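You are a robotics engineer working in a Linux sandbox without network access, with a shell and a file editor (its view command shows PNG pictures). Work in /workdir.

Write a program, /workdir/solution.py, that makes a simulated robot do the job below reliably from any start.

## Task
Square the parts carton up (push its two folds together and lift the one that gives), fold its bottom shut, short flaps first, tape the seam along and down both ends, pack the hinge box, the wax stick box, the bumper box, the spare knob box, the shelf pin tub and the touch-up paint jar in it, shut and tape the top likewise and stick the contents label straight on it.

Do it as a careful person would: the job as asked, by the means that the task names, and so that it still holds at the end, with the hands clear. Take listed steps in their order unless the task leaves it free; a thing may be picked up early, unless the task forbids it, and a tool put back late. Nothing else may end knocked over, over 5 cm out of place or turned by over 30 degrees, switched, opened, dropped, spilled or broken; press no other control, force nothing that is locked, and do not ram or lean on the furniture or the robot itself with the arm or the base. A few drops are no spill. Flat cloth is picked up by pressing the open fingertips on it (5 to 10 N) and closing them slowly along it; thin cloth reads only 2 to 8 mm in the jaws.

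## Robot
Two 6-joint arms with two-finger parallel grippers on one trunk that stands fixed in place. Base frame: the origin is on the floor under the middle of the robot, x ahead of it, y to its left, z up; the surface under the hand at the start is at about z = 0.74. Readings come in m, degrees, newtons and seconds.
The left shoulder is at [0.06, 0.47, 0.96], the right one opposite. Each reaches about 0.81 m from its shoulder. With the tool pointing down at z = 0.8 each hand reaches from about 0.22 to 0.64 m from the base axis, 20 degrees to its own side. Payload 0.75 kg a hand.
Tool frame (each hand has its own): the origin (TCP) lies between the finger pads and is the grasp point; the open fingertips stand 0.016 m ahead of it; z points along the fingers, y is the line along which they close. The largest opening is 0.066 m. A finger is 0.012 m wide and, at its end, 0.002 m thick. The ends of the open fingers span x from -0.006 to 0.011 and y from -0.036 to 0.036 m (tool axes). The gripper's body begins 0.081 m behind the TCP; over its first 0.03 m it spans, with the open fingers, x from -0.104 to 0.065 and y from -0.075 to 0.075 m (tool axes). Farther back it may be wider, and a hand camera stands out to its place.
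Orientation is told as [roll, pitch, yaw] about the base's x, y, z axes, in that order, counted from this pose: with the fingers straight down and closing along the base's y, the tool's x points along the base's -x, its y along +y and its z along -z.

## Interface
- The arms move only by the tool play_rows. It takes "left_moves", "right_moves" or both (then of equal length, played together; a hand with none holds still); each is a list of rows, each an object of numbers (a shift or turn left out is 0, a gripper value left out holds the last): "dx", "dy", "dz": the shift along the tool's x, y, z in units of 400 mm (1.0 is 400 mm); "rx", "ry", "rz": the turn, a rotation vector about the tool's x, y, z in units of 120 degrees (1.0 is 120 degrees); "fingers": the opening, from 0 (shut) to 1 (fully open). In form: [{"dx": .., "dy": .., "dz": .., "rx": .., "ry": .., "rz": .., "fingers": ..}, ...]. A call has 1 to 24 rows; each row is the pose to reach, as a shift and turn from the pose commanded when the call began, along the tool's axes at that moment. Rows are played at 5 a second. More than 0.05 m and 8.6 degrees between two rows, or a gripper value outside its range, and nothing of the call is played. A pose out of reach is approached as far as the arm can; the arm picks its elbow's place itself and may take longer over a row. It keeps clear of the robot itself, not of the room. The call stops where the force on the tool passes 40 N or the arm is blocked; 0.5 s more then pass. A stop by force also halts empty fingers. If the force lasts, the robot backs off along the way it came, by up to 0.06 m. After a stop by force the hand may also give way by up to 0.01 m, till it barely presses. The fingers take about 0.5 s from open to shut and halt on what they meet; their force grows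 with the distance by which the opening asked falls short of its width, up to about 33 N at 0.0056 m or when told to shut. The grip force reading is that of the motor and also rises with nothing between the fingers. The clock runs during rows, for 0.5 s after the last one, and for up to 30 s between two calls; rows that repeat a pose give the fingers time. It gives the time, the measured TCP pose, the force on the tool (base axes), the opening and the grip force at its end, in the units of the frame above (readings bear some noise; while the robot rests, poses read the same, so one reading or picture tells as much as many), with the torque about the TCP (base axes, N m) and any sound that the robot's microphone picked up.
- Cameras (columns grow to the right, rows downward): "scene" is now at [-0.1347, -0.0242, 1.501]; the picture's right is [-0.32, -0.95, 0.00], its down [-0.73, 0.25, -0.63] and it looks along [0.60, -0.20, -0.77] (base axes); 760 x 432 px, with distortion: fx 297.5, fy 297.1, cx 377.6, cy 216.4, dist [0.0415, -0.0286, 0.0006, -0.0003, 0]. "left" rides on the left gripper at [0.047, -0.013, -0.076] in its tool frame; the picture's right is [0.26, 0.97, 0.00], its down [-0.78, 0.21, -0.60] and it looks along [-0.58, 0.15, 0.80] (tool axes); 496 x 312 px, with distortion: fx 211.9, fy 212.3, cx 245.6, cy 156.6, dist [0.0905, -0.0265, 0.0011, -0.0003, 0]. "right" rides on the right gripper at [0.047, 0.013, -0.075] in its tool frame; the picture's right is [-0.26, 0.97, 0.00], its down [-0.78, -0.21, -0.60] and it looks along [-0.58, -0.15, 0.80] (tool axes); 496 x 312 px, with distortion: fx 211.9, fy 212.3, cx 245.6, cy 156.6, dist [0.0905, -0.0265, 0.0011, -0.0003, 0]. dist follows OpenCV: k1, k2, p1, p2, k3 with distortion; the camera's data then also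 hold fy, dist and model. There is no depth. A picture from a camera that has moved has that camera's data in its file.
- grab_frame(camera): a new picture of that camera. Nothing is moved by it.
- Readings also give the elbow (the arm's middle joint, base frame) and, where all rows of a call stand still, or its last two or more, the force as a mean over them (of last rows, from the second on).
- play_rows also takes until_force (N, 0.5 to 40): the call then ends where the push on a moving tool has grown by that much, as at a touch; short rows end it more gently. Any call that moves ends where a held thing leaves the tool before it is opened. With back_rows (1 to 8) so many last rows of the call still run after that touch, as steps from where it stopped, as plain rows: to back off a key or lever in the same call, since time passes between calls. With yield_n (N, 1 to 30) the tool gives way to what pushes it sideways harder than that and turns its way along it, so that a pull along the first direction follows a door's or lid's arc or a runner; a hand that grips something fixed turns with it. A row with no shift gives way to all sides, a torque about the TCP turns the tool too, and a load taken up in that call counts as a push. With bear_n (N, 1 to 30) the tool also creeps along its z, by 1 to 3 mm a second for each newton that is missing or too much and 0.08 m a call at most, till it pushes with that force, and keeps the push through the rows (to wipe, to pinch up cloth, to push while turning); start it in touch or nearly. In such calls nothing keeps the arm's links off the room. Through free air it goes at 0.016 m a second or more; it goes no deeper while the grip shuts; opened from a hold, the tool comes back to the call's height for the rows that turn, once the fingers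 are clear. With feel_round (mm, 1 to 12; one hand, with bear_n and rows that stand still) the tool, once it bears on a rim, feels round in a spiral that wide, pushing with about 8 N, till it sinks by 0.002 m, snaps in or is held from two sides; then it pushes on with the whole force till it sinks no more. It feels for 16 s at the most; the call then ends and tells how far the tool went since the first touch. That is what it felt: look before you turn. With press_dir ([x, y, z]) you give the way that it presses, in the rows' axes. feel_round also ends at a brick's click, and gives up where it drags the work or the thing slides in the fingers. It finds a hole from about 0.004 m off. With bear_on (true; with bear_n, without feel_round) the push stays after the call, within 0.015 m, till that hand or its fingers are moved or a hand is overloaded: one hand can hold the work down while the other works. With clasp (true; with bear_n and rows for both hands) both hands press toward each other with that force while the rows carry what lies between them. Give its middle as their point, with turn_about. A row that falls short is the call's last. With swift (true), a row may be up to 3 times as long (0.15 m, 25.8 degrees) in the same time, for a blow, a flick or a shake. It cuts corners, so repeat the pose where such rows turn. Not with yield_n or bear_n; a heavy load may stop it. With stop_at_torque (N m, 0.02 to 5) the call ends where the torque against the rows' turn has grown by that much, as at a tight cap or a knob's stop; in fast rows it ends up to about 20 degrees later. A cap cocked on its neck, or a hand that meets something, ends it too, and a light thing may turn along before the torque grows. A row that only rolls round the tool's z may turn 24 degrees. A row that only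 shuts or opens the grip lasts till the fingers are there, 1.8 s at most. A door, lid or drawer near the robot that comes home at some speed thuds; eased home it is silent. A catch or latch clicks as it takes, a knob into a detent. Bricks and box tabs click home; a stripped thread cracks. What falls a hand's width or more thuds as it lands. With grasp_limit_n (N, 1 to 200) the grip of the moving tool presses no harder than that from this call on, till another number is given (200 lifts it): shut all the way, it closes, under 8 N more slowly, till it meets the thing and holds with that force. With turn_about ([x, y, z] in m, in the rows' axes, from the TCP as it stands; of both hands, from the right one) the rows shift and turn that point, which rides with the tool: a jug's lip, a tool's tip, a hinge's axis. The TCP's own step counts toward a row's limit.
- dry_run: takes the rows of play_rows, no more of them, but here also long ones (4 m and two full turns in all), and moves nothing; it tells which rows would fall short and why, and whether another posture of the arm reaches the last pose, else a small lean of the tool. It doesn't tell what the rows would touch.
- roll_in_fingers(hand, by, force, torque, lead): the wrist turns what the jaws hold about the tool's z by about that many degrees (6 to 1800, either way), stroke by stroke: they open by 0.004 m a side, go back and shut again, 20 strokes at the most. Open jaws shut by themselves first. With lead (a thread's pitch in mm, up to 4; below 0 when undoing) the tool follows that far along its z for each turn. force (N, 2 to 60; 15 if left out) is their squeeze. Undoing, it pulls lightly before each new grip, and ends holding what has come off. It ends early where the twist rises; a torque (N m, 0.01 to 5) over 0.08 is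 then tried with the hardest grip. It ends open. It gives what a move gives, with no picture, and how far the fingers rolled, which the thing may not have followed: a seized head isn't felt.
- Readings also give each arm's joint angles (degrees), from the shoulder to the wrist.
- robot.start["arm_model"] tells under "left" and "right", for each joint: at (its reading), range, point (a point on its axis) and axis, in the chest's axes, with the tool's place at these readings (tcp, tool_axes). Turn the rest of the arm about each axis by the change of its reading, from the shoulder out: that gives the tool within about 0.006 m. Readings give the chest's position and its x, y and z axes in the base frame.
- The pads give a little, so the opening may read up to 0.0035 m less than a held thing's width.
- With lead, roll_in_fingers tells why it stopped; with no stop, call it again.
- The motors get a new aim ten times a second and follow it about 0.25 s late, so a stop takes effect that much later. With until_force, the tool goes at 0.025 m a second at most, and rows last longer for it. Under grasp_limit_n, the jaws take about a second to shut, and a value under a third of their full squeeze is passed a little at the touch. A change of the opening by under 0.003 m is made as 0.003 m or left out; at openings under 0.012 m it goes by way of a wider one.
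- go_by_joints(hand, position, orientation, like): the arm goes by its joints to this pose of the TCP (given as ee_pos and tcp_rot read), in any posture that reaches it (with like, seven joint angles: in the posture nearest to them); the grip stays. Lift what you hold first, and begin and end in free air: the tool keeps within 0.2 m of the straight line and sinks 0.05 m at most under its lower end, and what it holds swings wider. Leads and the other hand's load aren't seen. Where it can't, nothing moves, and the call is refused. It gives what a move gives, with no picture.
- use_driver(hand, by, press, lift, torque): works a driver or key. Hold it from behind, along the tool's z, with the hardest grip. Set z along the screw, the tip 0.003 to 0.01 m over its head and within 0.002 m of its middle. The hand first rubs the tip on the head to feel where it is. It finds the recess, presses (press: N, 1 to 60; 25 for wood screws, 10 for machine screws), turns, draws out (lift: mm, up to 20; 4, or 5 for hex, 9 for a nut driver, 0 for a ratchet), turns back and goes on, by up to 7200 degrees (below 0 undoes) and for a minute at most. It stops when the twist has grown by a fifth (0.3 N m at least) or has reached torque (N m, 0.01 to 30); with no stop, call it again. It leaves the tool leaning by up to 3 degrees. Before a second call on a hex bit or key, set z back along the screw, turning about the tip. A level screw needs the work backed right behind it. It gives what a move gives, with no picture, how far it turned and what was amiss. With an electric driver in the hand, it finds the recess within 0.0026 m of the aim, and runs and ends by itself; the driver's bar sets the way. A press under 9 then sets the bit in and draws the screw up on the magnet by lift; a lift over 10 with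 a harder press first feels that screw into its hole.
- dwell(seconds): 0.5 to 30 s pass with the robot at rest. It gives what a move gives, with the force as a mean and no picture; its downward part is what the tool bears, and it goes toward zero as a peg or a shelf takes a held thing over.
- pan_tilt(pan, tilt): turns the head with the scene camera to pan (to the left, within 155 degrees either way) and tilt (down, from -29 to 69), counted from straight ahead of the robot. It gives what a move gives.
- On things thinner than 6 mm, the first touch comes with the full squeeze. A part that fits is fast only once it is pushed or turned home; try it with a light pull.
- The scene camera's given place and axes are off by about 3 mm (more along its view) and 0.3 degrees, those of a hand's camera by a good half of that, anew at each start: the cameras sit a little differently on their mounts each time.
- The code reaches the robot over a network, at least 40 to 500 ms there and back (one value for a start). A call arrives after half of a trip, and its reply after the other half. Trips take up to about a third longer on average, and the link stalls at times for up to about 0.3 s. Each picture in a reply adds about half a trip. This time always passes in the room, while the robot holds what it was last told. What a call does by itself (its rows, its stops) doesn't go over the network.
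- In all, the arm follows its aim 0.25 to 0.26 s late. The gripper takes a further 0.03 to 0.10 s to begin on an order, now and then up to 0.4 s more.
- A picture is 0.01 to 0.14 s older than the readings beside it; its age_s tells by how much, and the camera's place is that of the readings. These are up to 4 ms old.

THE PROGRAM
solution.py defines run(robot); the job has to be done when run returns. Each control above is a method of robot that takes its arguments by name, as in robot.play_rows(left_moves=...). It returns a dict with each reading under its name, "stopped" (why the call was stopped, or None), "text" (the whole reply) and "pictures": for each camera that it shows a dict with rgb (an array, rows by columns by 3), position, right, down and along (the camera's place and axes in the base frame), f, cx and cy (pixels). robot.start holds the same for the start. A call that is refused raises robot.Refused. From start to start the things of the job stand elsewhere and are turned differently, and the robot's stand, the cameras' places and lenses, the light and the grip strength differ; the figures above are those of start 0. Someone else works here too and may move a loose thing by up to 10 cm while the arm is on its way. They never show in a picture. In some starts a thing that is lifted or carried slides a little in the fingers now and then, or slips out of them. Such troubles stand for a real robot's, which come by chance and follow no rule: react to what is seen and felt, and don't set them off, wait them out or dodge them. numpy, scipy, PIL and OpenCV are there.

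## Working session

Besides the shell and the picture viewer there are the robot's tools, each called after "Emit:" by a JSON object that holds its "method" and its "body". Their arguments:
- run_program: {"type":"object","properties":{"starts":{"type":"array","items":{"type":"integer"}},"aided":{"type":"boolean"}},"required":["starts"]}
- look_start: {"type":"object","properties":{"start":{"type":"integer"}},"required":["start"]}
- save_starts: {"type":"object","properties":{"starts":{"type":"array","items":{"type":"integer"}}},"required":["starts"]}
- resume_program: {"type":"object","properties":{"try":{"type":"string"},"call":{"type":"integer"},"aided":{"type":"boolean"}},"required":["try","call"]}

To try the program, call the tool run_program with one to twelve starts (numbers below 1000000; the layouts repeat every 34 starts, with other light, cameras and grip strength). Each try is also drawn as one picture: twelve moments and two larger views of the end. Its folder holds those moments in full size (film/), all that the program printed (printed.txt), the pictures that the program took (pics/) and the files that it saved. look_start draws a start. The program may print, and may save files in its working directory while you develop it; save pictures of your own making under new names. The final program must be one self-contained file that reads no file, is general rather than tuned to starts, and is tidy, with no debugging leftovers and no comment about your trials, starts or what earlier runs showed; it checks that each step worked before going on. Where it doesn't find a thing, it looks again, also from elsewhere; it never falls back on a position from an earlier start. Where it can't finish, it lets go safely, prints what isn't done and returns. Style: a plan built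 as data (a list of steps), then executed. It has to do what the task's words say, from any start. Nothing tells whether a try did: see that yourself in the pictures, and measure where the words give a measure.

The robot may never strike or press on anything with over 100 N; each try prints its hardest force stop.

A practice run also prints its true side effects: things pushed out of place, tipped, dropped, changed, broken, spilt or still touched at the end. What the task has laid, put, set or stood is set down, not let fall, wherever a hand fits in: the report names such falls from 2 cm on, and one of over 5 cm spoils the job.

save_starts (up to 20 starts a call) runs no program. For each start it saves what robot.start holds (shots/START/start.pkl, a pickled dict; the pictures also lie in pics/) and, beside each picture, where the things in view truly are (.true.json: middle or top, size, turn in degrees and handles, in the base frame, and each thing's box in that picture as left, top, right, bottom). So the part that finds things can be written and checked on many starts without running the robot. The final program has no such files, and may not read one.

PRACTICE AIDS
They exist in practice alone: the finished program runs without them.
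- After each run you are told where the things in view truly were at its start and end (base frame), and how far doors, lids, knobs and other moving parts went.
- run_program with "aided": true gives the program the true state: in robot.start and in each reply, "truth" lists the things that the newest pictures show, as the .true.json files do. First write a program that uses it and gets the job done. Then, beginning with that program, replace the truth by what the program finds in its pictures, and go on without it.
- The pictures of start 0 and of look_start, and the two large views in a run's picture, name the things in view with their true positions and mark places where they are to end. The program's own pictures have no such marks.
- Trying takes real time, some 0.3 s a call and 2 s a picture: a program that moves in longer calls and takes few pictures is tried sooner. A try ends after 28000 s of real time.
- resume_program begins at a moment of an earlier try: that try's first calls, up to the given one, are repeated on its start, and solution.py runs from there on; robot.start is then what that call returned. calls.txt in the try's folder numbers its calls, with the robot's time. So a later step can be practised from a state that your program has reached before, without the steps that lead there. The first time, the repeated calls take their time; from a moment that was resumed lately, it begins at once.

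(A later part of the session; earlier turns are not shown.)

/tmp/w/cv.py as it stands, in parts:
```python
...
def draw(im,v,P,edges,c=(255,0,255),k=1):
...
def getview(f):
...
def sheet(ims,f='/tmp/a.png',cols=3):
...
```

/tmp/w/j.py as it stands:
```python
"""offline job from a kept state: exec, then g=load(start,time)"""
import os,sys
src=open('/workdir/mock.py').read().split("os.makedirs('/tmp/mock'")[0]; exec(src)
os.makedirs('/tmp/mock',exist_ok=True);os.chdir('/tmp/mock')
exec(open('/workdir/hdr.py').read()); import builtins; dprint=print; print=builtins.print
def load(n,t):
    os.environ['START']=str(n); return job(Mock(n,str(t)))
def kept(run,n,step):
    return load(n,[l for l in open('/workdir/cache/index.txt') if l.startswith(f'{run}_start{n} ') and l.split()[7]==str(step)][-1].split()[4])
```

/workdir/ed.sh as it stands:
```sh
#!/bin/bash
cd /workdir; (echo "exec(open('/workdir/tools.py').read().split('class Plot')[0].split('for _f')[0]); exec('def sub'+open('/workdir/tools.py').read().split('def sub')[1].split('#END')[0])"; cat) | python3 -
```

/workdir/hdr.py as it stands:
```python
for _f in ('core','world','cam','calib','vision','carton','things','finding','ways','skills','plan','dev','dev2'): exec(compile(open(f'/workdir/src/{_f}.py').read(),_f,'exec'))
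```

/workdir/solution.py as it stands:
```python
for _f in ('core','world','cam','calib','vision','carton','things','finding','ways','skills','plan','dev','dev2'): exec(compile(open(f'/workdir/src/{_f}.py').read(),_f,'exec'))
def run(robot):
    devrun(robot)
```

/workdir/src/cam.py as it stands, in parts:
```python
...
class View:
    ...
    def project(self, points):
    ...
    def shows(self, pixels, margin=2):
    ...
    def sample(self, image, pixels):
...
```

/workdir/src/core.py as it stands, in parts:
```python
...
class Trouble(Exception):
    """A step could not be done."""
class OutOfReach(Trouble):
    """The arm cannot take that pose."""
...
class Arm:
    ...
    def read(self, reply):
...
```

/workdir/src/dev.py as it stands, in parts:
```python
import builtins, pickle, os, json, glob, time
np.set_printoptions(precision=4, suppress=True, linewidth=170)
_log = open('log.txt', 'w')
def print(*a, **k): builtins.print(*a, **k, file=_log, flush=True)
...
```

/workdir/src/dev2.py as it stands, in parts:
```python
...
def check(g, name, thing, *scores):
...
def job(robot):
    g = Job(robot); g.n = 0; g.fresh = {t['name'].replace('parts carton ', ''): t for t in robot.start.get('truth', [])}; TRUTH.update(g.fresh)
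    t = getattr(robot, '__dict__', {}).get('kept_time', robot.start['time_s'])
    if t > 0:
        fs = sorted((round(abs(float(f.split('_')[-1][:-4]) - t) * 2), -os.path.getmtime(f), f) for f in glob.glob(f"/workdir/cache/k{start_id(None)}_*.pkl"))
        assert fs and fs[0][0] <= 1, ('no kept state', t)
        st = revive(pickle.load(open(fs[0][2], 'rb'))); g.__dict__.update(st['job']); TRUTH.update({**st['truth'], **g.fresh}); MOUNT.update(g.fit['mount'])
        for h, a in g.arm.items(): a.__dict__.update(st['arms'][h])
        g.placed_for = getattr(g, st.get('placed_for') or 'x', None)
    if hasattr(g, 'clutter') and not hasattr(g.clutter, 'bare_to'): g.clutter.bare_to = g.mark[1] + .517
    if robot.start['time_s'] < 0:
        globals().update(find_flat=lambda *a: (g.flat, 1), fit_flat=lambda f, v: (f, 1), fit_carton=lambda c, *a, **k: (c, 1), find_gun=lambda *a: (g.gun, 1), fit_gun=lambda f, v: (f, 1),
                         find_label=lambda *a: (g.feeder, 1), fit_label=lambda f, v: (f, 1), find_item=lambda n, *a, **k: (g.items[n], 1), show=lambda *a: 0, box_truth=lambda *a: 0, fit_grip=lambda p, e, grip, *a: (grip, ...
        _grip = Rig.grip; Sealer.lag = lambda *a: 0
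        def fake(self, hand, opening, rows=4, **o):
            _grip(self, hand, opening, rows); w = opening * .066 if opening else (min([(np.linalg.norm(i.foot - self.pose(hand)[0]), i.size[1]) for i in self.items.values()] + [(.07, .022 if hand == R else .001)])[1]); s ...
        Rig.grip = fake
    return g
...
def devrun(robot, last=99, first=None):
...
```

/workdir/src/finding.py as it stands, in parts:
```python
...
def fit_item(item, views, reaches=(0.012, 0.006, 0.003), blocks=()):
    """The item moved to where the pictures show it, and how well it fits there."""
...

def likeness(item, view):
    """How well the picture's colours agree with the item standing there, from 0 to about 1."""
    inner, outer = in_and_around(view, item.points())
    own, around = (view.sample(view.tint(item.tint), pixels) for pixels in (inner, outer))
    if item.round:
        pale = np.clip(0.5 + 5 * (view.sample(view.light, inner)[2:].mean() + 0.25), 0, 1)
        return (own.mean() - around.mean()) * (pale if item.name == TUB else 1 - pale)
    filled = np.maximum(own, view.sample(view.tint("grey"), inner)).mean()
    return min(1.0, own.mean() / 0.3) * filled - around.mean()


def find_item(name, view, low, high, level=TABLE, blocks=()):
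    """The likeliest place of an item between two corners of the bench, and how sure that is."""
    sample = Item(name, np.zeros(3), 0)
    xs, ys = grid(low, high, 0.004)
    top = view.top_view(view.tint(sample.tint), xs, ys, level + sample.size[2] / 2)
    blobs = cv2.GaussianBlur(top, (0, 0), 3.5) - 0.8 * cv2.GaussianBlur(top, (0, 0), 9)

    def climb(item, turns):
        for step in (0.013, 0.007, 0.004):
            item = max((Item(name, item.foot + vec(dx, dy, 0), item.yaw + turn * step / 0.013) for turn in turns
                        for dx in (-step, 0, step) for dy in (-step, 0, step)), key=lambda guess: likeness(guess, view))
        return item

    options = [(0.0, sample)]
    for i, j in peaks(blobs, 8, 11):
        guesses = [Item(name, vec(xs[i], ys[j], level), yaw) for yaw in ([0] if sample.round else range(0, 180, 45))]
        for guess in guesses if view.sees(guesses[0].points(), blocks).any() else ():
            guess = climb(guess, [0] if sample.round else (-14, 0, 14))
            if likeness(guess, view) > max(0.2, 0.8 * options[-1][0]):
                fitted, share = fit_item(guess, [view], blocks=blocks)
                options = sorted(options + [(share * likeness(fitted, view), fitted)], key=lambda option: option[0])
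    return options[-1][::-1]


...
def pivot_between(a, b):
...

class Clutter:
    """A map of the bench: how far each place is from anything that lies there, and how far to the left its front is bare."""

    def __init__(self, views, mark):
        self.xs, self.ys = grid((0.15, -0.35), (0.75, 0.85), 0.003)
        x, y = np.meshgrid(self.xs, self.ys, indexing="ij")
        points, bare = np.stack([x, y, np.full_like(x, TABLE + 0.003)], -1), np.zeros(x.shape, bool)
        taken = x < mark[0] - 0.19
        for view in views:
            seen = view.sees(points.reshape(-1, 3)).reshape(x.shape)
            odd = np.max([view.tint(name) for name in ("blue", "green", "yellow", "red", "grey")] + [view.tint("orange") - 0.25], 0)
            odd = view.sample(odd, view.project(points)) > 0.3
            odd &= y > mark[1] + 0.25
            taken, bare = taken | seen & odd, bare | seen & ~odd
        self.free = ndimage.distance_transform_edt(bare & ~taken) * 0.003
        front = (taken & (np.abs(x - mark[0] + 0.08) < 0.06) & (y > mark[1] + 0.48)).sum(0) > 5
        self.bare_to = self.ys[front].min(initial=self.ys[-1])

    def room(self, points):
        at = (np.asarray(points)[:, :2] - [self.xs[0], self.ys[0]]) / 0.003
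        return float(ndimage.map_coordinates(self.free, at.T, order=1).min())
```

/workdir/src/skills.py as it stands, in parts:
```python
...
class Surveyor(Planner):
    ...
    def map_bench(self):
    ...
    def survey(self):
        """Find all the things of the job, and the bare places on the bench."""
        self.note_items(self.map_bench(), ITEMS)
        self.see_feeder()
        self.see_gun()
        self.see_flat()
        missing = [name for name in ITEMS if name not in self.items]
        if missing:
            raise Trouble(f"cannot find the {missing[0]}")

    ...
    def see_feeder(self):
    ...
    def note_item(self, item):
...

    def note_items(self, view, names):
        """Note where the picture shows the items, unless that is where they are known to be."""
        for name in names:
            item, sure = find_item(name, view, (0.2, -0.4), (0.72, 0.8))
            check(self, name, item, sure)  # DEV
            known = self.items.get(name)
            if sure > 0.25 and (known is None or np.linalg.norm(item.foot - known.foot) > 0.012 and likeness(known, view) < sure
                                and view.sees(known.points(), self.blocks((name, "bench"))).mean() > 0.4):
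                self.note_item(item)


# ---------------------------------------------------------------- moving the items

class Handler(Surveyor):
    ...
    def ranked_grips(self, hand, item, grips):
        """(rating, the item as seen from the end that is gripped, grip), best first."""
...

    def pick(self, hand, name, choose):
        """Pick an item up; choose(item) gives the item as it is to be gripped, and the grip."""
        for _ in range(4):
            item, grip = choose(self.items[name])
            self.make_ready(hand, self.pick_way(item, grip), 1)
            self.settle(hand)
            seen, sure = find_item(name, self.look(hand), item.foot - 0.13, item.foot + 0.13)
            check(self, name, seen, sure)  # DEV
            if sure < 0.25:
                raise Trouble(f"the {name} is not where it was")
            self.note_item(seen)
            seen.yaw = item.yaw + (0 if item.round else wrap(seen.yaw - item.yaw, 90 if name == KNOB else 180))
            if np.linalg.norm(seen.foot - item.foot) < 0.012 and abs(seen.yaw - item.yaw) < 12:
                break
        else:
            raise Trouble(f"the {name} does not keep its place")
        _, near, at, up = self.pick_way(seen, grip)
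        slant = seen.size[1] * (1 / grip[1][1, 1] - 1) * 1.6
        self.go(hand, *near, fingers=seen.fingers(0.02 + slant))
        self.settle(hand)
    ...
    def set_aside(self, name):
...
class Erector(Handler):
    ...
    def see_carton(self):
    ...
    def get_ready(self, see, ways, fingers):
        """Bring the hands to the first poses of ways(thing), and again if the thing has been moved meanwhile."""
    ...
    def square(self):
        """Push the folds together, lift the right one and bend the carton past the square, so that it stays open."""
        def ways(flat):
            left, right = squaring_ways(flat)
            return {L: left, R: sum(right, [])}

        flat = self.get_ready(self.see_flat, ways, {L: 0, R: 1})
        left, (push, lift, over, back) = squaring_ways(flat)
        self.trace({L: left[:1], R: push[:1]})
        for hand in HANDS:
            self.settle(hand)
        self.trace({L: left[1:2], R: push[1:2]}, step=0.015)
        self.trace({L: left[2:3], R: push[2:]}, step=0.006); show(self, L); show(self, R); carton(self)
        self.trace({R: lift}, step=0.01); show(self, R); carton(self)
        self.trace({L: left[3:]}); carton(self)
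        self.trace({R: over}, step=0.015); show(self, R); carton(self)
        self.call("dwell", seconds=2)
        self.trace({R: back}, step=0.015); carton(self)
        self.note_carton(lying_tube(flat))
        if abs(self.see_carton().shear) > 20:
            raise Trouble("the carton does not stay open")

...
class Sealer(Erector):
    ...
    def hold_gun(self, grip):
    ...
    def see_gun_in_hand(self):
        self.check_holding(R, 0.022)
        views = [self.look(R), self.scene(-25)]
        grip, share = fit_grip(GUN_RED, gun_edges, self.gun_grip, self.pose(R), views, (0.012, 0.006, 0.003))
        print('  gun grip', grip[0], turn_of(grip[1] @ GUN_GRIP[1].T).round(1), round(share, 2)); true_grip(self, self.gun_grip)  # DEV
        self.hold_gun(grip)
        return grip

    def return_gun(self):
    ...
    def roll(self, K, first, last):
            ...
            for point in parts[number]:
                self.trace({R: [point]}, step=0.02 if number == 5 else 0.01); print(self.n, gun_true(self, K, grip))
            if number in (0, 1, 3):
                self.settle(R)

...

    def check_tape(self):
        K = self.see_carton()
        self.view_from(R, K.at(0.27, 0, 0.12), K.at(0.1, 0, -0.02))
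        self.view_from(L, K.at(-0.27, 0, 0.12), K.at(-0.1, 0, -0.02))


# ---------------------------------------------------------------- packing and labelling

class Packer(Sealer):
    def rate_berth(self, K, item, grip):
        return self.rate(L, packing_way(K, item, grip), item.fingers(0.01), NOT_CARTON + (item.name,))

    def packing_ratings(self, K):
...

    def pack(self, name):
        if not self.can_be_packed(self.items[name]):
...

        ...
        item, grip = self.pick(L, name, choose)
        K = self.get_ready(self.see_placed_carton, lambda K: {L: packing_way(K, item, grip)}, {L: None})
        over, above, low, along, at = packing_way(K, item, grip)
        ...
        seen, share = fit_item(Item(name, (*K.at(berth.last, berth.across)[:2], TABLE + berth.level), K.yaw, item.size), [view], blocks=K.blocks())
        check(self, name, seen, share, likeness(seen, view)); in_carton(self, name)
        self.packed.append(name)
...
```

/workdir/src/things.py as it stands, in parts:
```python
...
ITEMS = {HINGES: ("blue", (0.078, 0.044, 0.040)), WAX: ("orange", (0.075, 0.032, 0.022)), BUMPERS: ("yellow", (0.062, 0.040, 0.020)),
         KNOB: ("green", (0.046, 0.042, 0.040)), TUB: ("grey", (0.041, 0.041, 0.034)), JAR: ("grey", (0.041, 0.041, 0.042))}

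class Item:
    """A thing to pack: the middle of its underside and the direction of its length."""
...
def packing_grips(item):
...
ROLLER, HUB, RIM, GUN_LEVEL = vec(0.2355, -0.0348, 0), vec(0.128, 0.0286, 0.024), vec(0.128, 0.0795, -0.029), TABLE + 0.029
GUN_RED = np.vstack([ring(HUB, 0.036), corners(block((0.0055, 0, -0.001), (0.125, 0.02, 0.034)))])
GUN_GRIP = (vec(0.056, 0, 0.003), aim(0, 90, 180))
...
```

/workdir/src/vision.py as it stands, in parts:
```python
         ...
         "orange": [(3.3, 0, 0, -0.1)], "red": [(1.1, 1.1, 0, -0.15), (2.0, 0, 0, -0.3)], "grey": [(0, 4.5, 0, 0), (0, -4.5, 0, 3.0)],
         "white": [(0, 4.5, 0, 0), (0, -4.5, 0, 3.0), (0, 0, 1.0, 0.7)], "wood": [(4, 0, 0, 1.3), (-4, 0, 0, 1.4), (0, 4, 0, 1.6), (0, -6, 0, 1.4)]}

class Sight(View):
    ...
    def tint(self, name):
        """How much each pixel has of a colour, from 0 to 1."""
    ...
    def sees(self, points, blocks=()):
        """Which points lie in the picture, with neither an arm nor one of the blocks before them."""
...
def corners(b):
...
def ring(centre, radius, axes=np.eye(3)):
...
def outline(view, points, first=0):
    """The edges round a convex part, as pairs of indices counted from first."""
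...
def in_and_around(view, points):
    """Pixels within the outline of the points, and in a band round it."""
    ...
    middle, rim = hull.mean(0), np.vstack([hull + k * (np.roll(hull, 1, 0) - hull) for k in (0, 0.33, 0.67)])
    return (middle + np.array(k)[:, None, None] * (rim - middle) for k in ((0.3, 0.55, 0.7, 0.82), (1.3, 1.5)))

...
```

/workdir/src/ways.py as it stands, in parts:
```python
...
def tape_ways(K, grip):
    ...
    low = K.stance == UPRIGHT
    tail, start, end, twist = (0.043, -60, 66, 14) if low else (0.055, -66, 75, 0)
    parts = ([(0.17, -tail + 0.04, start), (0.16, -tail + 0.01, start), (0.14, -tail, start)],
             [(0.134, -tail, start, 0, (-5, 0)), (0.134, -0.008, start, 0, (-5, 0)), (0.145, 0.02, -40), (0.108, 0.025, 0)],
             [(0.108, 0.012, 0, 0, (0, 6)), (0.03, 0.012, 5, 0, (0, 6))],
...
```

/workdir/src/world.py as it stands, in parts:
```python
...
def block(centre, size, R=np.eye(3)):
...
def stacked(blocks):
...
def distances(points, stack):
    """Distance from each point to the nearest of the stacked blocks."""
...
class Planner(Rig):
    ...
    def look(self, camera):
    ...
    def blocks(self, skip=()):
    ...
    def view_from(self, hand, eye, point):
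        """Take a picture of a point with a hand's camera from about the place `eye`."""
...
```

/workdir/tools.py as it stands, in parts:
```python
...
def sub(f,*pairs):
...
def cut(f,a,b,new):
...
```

```bash
cd /workdir && grep -n "def sample" -A8 src/cam.py; ./ed.sh <<'E'
sub('vision',('''"white": [''','''"dark": [(0, 4.5, -0.9, -0.3), (0, -4.5, 0, 3.0)],
         "white": ['''))
sub('things',('JAR: ("grey"','JAR: ("dark"'),
("""GUN_RED = np.vstack([ring(HUB, 0.036), corners(block((0.0055, 0, -0.001), (0.125, 0.02, 0.034)))])""",
"""GUN_RED = np.vstack([ring(HUB, 0.0353)] + [corners(block((0.0075, 0, 0), (0.1245, *size))) for size in ((0.018, 0.027), (0.011, 0.034))])"""))
cut('finding','def likeness(','def find_item','''def filling(item, view):
    """How much of the item's outline the picture fills with its colours."""
    inner = in_and_around(view, item.points())[0].reshape(-1, 2)
    inner = inner[view.shows(inner, 1)]
    if len(inner) < 20:
        return 0.0
    own, grey = (view.sample(view.tint(tint), inner) for tint in (item.tint, "grey"))
    return own.mean() if item.round else min(1.0, own.mean() / 0.3) * np.maximum(own, grey).mean()


def likeness(item, view):
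    """How well the picture agrees with the item standing there, from 0 to about 1."""
    inner, outer = in_and_around(view, item.points())
    standing_out = filling(item, view) - view.sample(view.tint(item.tint), outer).mean()
    pale = np.clip(0.5 + 5 * (view.sample(view.light, inner)[2:].mean() + 0.25), 0, 1)
    return standing_out * {TUB: pale, JAR: 1 - pale}.get(item.name, 1)


''')
sub('vision',("    return (middle + np.array(k)[:, None, None] * (rim - middle) for k in ((0.3, 0.55, 0.7, 0.82), (1.3, 1.5)))","    return [middle + np.array(k)[:, None, None] * (rim - middle) for k in ((0.3, 0.55, 0.7, 0.82), (1.3, 1.5))]"))
sub('finding',("for guess in guesses if view.sees(guesses[0].points(), blocks).any() else ():","for guess in guesses if view.sees(guesses[0].points(), blocks).mean() > 0.2 else ():"))
cut('skills','    def note_items(','# ---------------------------------------------------------------- moving','''    def fixtures(self):
        return self.things["back of the bench"] + self.things.get("feeder", [])

    def note_items(self, view, names):
        """Note where the picture shows the items, unless they are seen, or may be hidden, where they are known to be."""
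        for name in names:
            known = self.items.get(name)
            item, sure = find_item(name, view, (0.2, -0.6), (0.72, 0.8), blocks=self.fixtures())
            check(self, name, item, sure, filling(known, view) if known else -1)  # DEV
            if known is not None and (np.linalg.norm(item.foot - known.foot) < 0.012 or likeness(known, view) > min(sure, 0.45)
                                      or view.sees(known.points(), self.blocks((name, "bench"))).mean() < 0.4):
                continue
            if sure > 0.25:
                self.note_item(item)


''')
sub('skills',("""        self.note_items(self.map_bench(), ITEMS)
        self.see_feeder()
""","""        view = self.map_bench()
        self.see_feeder()
        self.note_items(view, ITEMS)
"""),
("""            seen, sure = find_item(name, self.look(hand), item.foot - 0.13, item.foot + 0.13)
            check(self, name, seen, sure)  # DEV
            if sure < 0.25:
                raise Trouble(f"the {name} is not where it was")
            self.note_item(seen)
""","""            seen = self.see_item(hand, self.items[name])
"""),
("    def pick(self, hand, name, choose):","""    def see_item(self, hand, known):
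        \"\"\"Find an item with a hand's camera, near where it is known to be.\"\"\"
        view = self.look(hand)
        seen, sure = find_item(known.name, view, known.foot - 0.13, known.foot + 0.13, blocks=self.fixtures())
        check(self, known.name, seen, sure, filling(known, view))  # DEV
        if sure < 0.3 and filling(known, view) > 0.6:
            seen = Item(known.name, known.foot, known.yaw, known.size)
        elif sure < 0.2:
            raise Trouble(f"the {known.name} is not where it was")
        self.note_item(seen)
        return seen

    def pick(self, hand, name, choose):"""),
("""        self.hold_gun(grip)
        return grip
""","""        if share < 0.3 or pivot_between(grip, self.gun_grip) < 6:
            grip = self.gun_grip[0] + (share > 0.3) * (grip[0] - self.gun_grip[0]) * X, self.gun_grip[1]
        self.hold_gun(grip)
        return grip
"""),
("step=0.02 if number == 5 else 0.01)","step=0.01)"))
cut('skills','    def check_tape(','# ---------------------------------------------------------------- packing','''    def check_tape(self):
        """Each hand's camera looks at its end of the strip."""
        K = self.see_carton()
        for hand, side in ((R, 1), (L, -1)):
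            view = self.view_from(hand, K.at(side * 0.27, 0, 0.12), K.at(side * 0.1, 0, -0.02))
            places = [(side * along, 0.002) for along in (0.01, 0.04, 0.07, 0.1)] + [(side * 0.124, up) for up in (-0.012, -0.022, -0.032)]
            print('  tape', [round(tape_contrast(view, K, side * .124, -d / 100), 1) for d in range(1, 8)])  # DEV
            if any(tape_contrast(view, K, *place) < 0.15 for place in places):
                raise Trouble("the tape does not run along the whole seam and down both ends")


''')
sub('finding',("class Clutter:",'''def tape_contrast(view, K, along, up):
    """How much more orange the carton is in its middle than at its sides; not a number where that is hidden."""
    points = np.array([K.at(along, across, up) for across in np.linspace(-0.07, 0.07, 29)])
    orange = view.sample(view.red - view.blue, view.project(points))
    return float(np.median(orange[11:18]) - np.median(np.r_[orange[:5], orange[-5:]])) if view.sees(points[11:18]).all() else np.nan


class Clutter:'''))
sub('ways',("else (0.055, -66, 75, 0)","else (0.06, -66, 70, 0)"),("[(0.134, -tail, start, 0, (-5, 0)), (0.134, -0.008, start, 0, (-5, 0))","[(0.133, -tail, start, 0, (-6, 0)), (0.133, -0.008, start, 0, (-6, 0))"))
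cut('skills','    def pack(self, name):','        K = self.get_ready(self.see_placed_carton, lambda K: {L: packing_way','''    def packing_grip(self, item):
        """The item as it is to be gripped, and the grip; None if the left hand cannot bring it from its place to its berth."""
        grips = [grip for grip in packing_grips(item) if self.rate_berth(self.carton, item, grip) > 0.002]
        options = [option for grip in grips for option in self.ranked_grips(L, item, [grip])[:1] if option[0] > 0]
        return max(options, key=lambda option: min(option[0], 0.005))[1:] if options else None

    def pack(self, name):
        def choose(item):
            choice = self.packing_grip(item)
            if choice is None:
                raise OutOfReach(f"the left hand cannot bring the {name} into the carton")
            return choice

        if self.packing_grip(self.items[name]) is None:
            self.set_aside(name)
        item, grip = self.pick(L, name, choose)
''')
sub('skills',("check(self, name, seen, share, likeness(seen, view))","check(self, name, seen, share, filling(seen, view))"))
sub('dev2',("show=lambda *a: 0,","tape_contrast=lambda *a: 1, show=lambda *a: 0,"))
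sub('dev',("import builtins, pickle, os, json, glob, time\n","import builtins, pickle, os, json, glob, time, warnings\nwarnings.simplefilter('ignore')\n"))
E
python3 lint.py
cat > /tmp/w/t15.py <<'E'
exec(open('/tmp/w/cv.py').read())
import re,collections
run=sys.argv[1]; out=collections.defaultdict(list)
for d in sorted(glob.glob(f'/workdir/runs/{run}_start*')):
    s=int(d.split('start')[1]); g=kept(run,s,1); exec(open('/workdir/src/finding.py').read()); seen=set()
    for n,name in re.findall(r'#(\d+) see (hinge box|wax stick box|bumper box|spare knob box|shelf pin tub|touch-up paint jar)',open(d+'/log.txt').read()):
        f=glob.glob(f'{d}/views/{int(n):04d}[lr].pkl')
        if not f: continue
        v=getview(f[0]); t=v.truth.get(name)
        if not t: continue
        c=vec(*t['centre'][:2],t['foot_top_z'][0]); T=Item(name,c,t['yaw'])
        if c[2]>.7425: out[name+' in'].append(f"{filling(T,v):.2f}"); continue
        if (name,tuple(c.round(2))) in seen: continue
        seen.add((name,tuple(c.round(2)))); it,sure=find_item(name,v,c-.13+.007,c+.13,blocks=g.fixtures()); e=np.linalg.norm((it.foot-c)[:2])*1000
        out[name].append(f"{sure:.2f}"+(f"({s}#{n} e{e:.0f} f{filling(T,v):.2f})" if e>5 or sure<.4 else ''))
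for k,v in out.items(): print(k,' '.join(v))
E
python3 /tmp/w/t15.py 084
```

```text
57:    def sample(self, image, pixels):
58-        shape = pixels.shape[:-1]
59-        grid = np.clip(pixels, -10, 3000).astype(np.float32).reshape(shape[0], -1, 2)
60-        return cv2.remap(image, grid[..., 0], grid[..., 1], cv2.INTER_LINEAR).reshape(shape + image.shape[2:])
61-
62-    def top_view(self, image, xs, ys, z=TABLE):
63-        """The image laid on a level plane; rows follow xs, columns ys."""
64-        x, y = np.meshgrid(xs, ys, indexing="ij")
65-        return self.sample(image, self.project(np.stack([x, y, np.full_like(x, z)], -1)))
no attribute sum return errors(x), {camera: sum(g.sum() > 12 for g, shot in zip(good, shots) if s
lint done
hinge box 0.93 0.98 0.87 0.91 0.79 0.72 0.79 0.67 0.82 0.71
bumper box 0.90 0.93 0.87 0.89 0.91 0.89 0.87 0.94 0.86 0.84 0.84 0.59 0.86 0.82
spare knob box 0.80 0.72 0.64 0.94 0.73 0.73 0.87 0.67 0.74 0.76 0.87 0.96 0.63 0.63
touch-up paint jar 0.39(1#189 e120 f0.98) 0.34(12#183 e118 f0.95) 0.27(18#235 e3 f0.86) 0.81 0.53 0.53(2#185 e142 f0.93) 0.52 0.39(3#131 e3 f0.88) 0.64 0.56 0.64
wax stick box 0.89 0.94 0.80 0.76 0.82 0.84 0.89 0.94 0.77 0.69
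shelf pin tub 0.29(12#148 e2 f0.79) 0.62 0.47 0.48 0.58 0.82 0.65 0.57
wax stick box in 0.89 0.78 0.92 0.94
bumper box in 0.83 0.85 0.91 0.84
hinge box in 0.96 0.98 0.97 0.97
touch-up paint jar in 0.80 0.75 0.90 0.97
shelf pin tub in 0.33 0.76 0.76
spare knob box in 0.94 0.95 0.98
```

```bash
cd /workdir && cat > /tmp/w/t16.py <<'E'
exec(open('/tmp/w/cv.py').read())
ims=[]
for s,n in ((1,189),(12,183),(2,185)):
    g=kept('084',s,1); exec(open('/workdir/src/finding.py').read()); v=getview(glob.glob(f'/workdir/runs/084_start{s}/views/{n:04d}[lr].pkl')[0]); c=vec(*v.truth[JAR]['centre'][:2],TABLE)
    it,sure=find_item(JAR,v,c-.123,c+.13,blocks=g.fixtures()); im=v.rgb.copy(); draw(im,v,it.points(),outline(v,it.points())); ims.append(im)
for s,n in ((2,638),(6,624),(18,623)):
    v=getview(glob.glob(f'/workdir/runs/084_start{s}/views/{n:04d}[lr].pkl')[0]); ims.append(v.rgb)
sheet(ims)
E
python3 /tmp/w/t16.py
```

```text
(no output)
```

View /tmp/a.png

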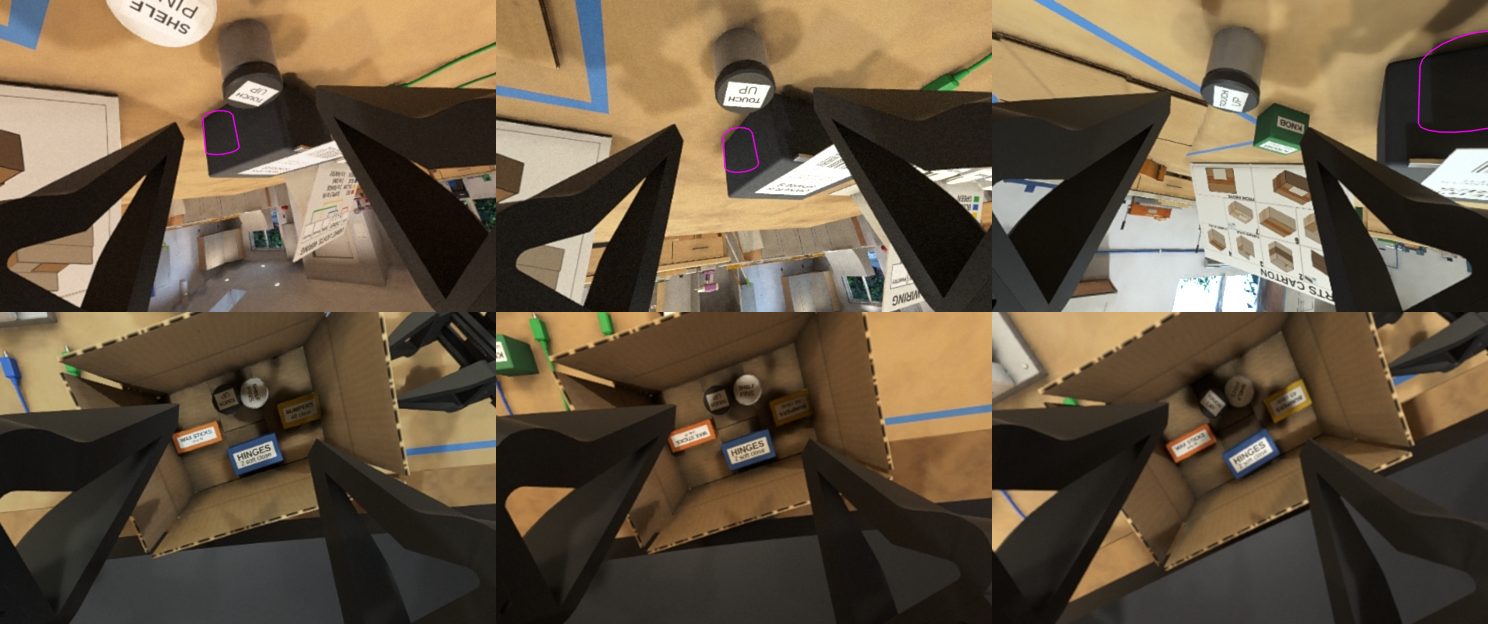

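```bash
cd /workdir && ./ed.sh <<'E'
sub('finding',("""                fitted, share = fit_item(guess, [view], blocks=blocks)
                options = sorted(options + [(share * likeness(fitted, view), fitted)], key=lambda option: option[0])
""","""                fitted, share = fit_item(guess, [view], blocks=blocks)
                if not blocks or distances(fitted.blocks()[0][0][None], stacked(blocks))[0] > 0.012:
                    options = sorted(options + [(share * likeness(fitted, view), fitted)], key=lambda option: option[0])
"""))
sub('skills',("""        if sure < 0.3 and filling(known, view) > 0.6:
""","""        if (sure < 0.25 or np.linalg.norm(seen.foot - known.foot) > 0.04) and filling(known, view) > 0.7:
"""))
E
python3 /tmp/w/t15.py 084 | grep "jar\|tub"; cat hdr.py - > solution.py <<'E'
def run(robot):
    devrun(robot)
E
T=400 python3 mock.py 6 $(grep "^084_start6 .* 10 fold" cache/index.txt | cut -d' ' -f5) | grep -v "no truth\|!!\|unseen\|gun grip\|tilt" | tail -12
```

```text
touch-up paint jar 0.20(1#189 e2 f0.98) 0.12(12#183 e3 f0.95) 0.27(18#235 e3 f0.86) 0.81 0.53 0.41 0.52 0.39(3#131 e3 f0.88) 0.64 0.56 0.64
shelf pin tub 0.29(12#148 e2 f0.79) 0.62 0.47 0.48 0.58 0.82 0.65 0.57
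touch-up paint jar in 0.80 0.75 0.90 0.97
shelf pin tub in 0.33 0.76 0.76
  best 0.0105 97
  goal [ 0.378 -0.14   0.792] -68
== 20 tape the top t=-1 real 14
  gun 0.022 25.2
  tape [1, 1, 1, 1, 1, 1, 1]
  tape [1, 1, 1, 1, 1, 1, 1]
== 21 stick the label on t=-1 real 16
  best 0.0022 215
  goal [ 0.367 -0.09   0.792] -66
  turn -45 0.00216076721532984
0.001
mock ok
```

```bash
cd /workdir && cat solution.py | head -40 && wc -l src/*.py && ls
```

```text
for _f in ('core','world','cam','calib','vision','carton','things','finding','ways','skills','plan','dev','dev2'): exec(compile(open(f'/workdir/src/{_f}.py').read(),_f,'exec'))
def run(robot):
    devrun(robot)
    10 src/calib.py
   169 src/cam.py
   109 src/carton.py
   436 src/core.py
    88 src/dev.py
    95 src/dev2.py
   191 src/finding.py
   140 src/old_skills.py
    85 src/plan.py
   668 src/skills.py
    72 src/steps0.py
    51 src/steps1.py
   116 src/things.py
   162 src/vision.py
   192 src/ways.py
   261 src/world.py
  2845 total
ana1.py
ana2.py
ana3.py
ana4.py
cache
crop.py
ed.sh
hdr.py
lint.py
lr.sh
mock.py
mont.py
pics
runs
sh.sh
shots
sm.py
solution.py
src
start0
tools.py
```

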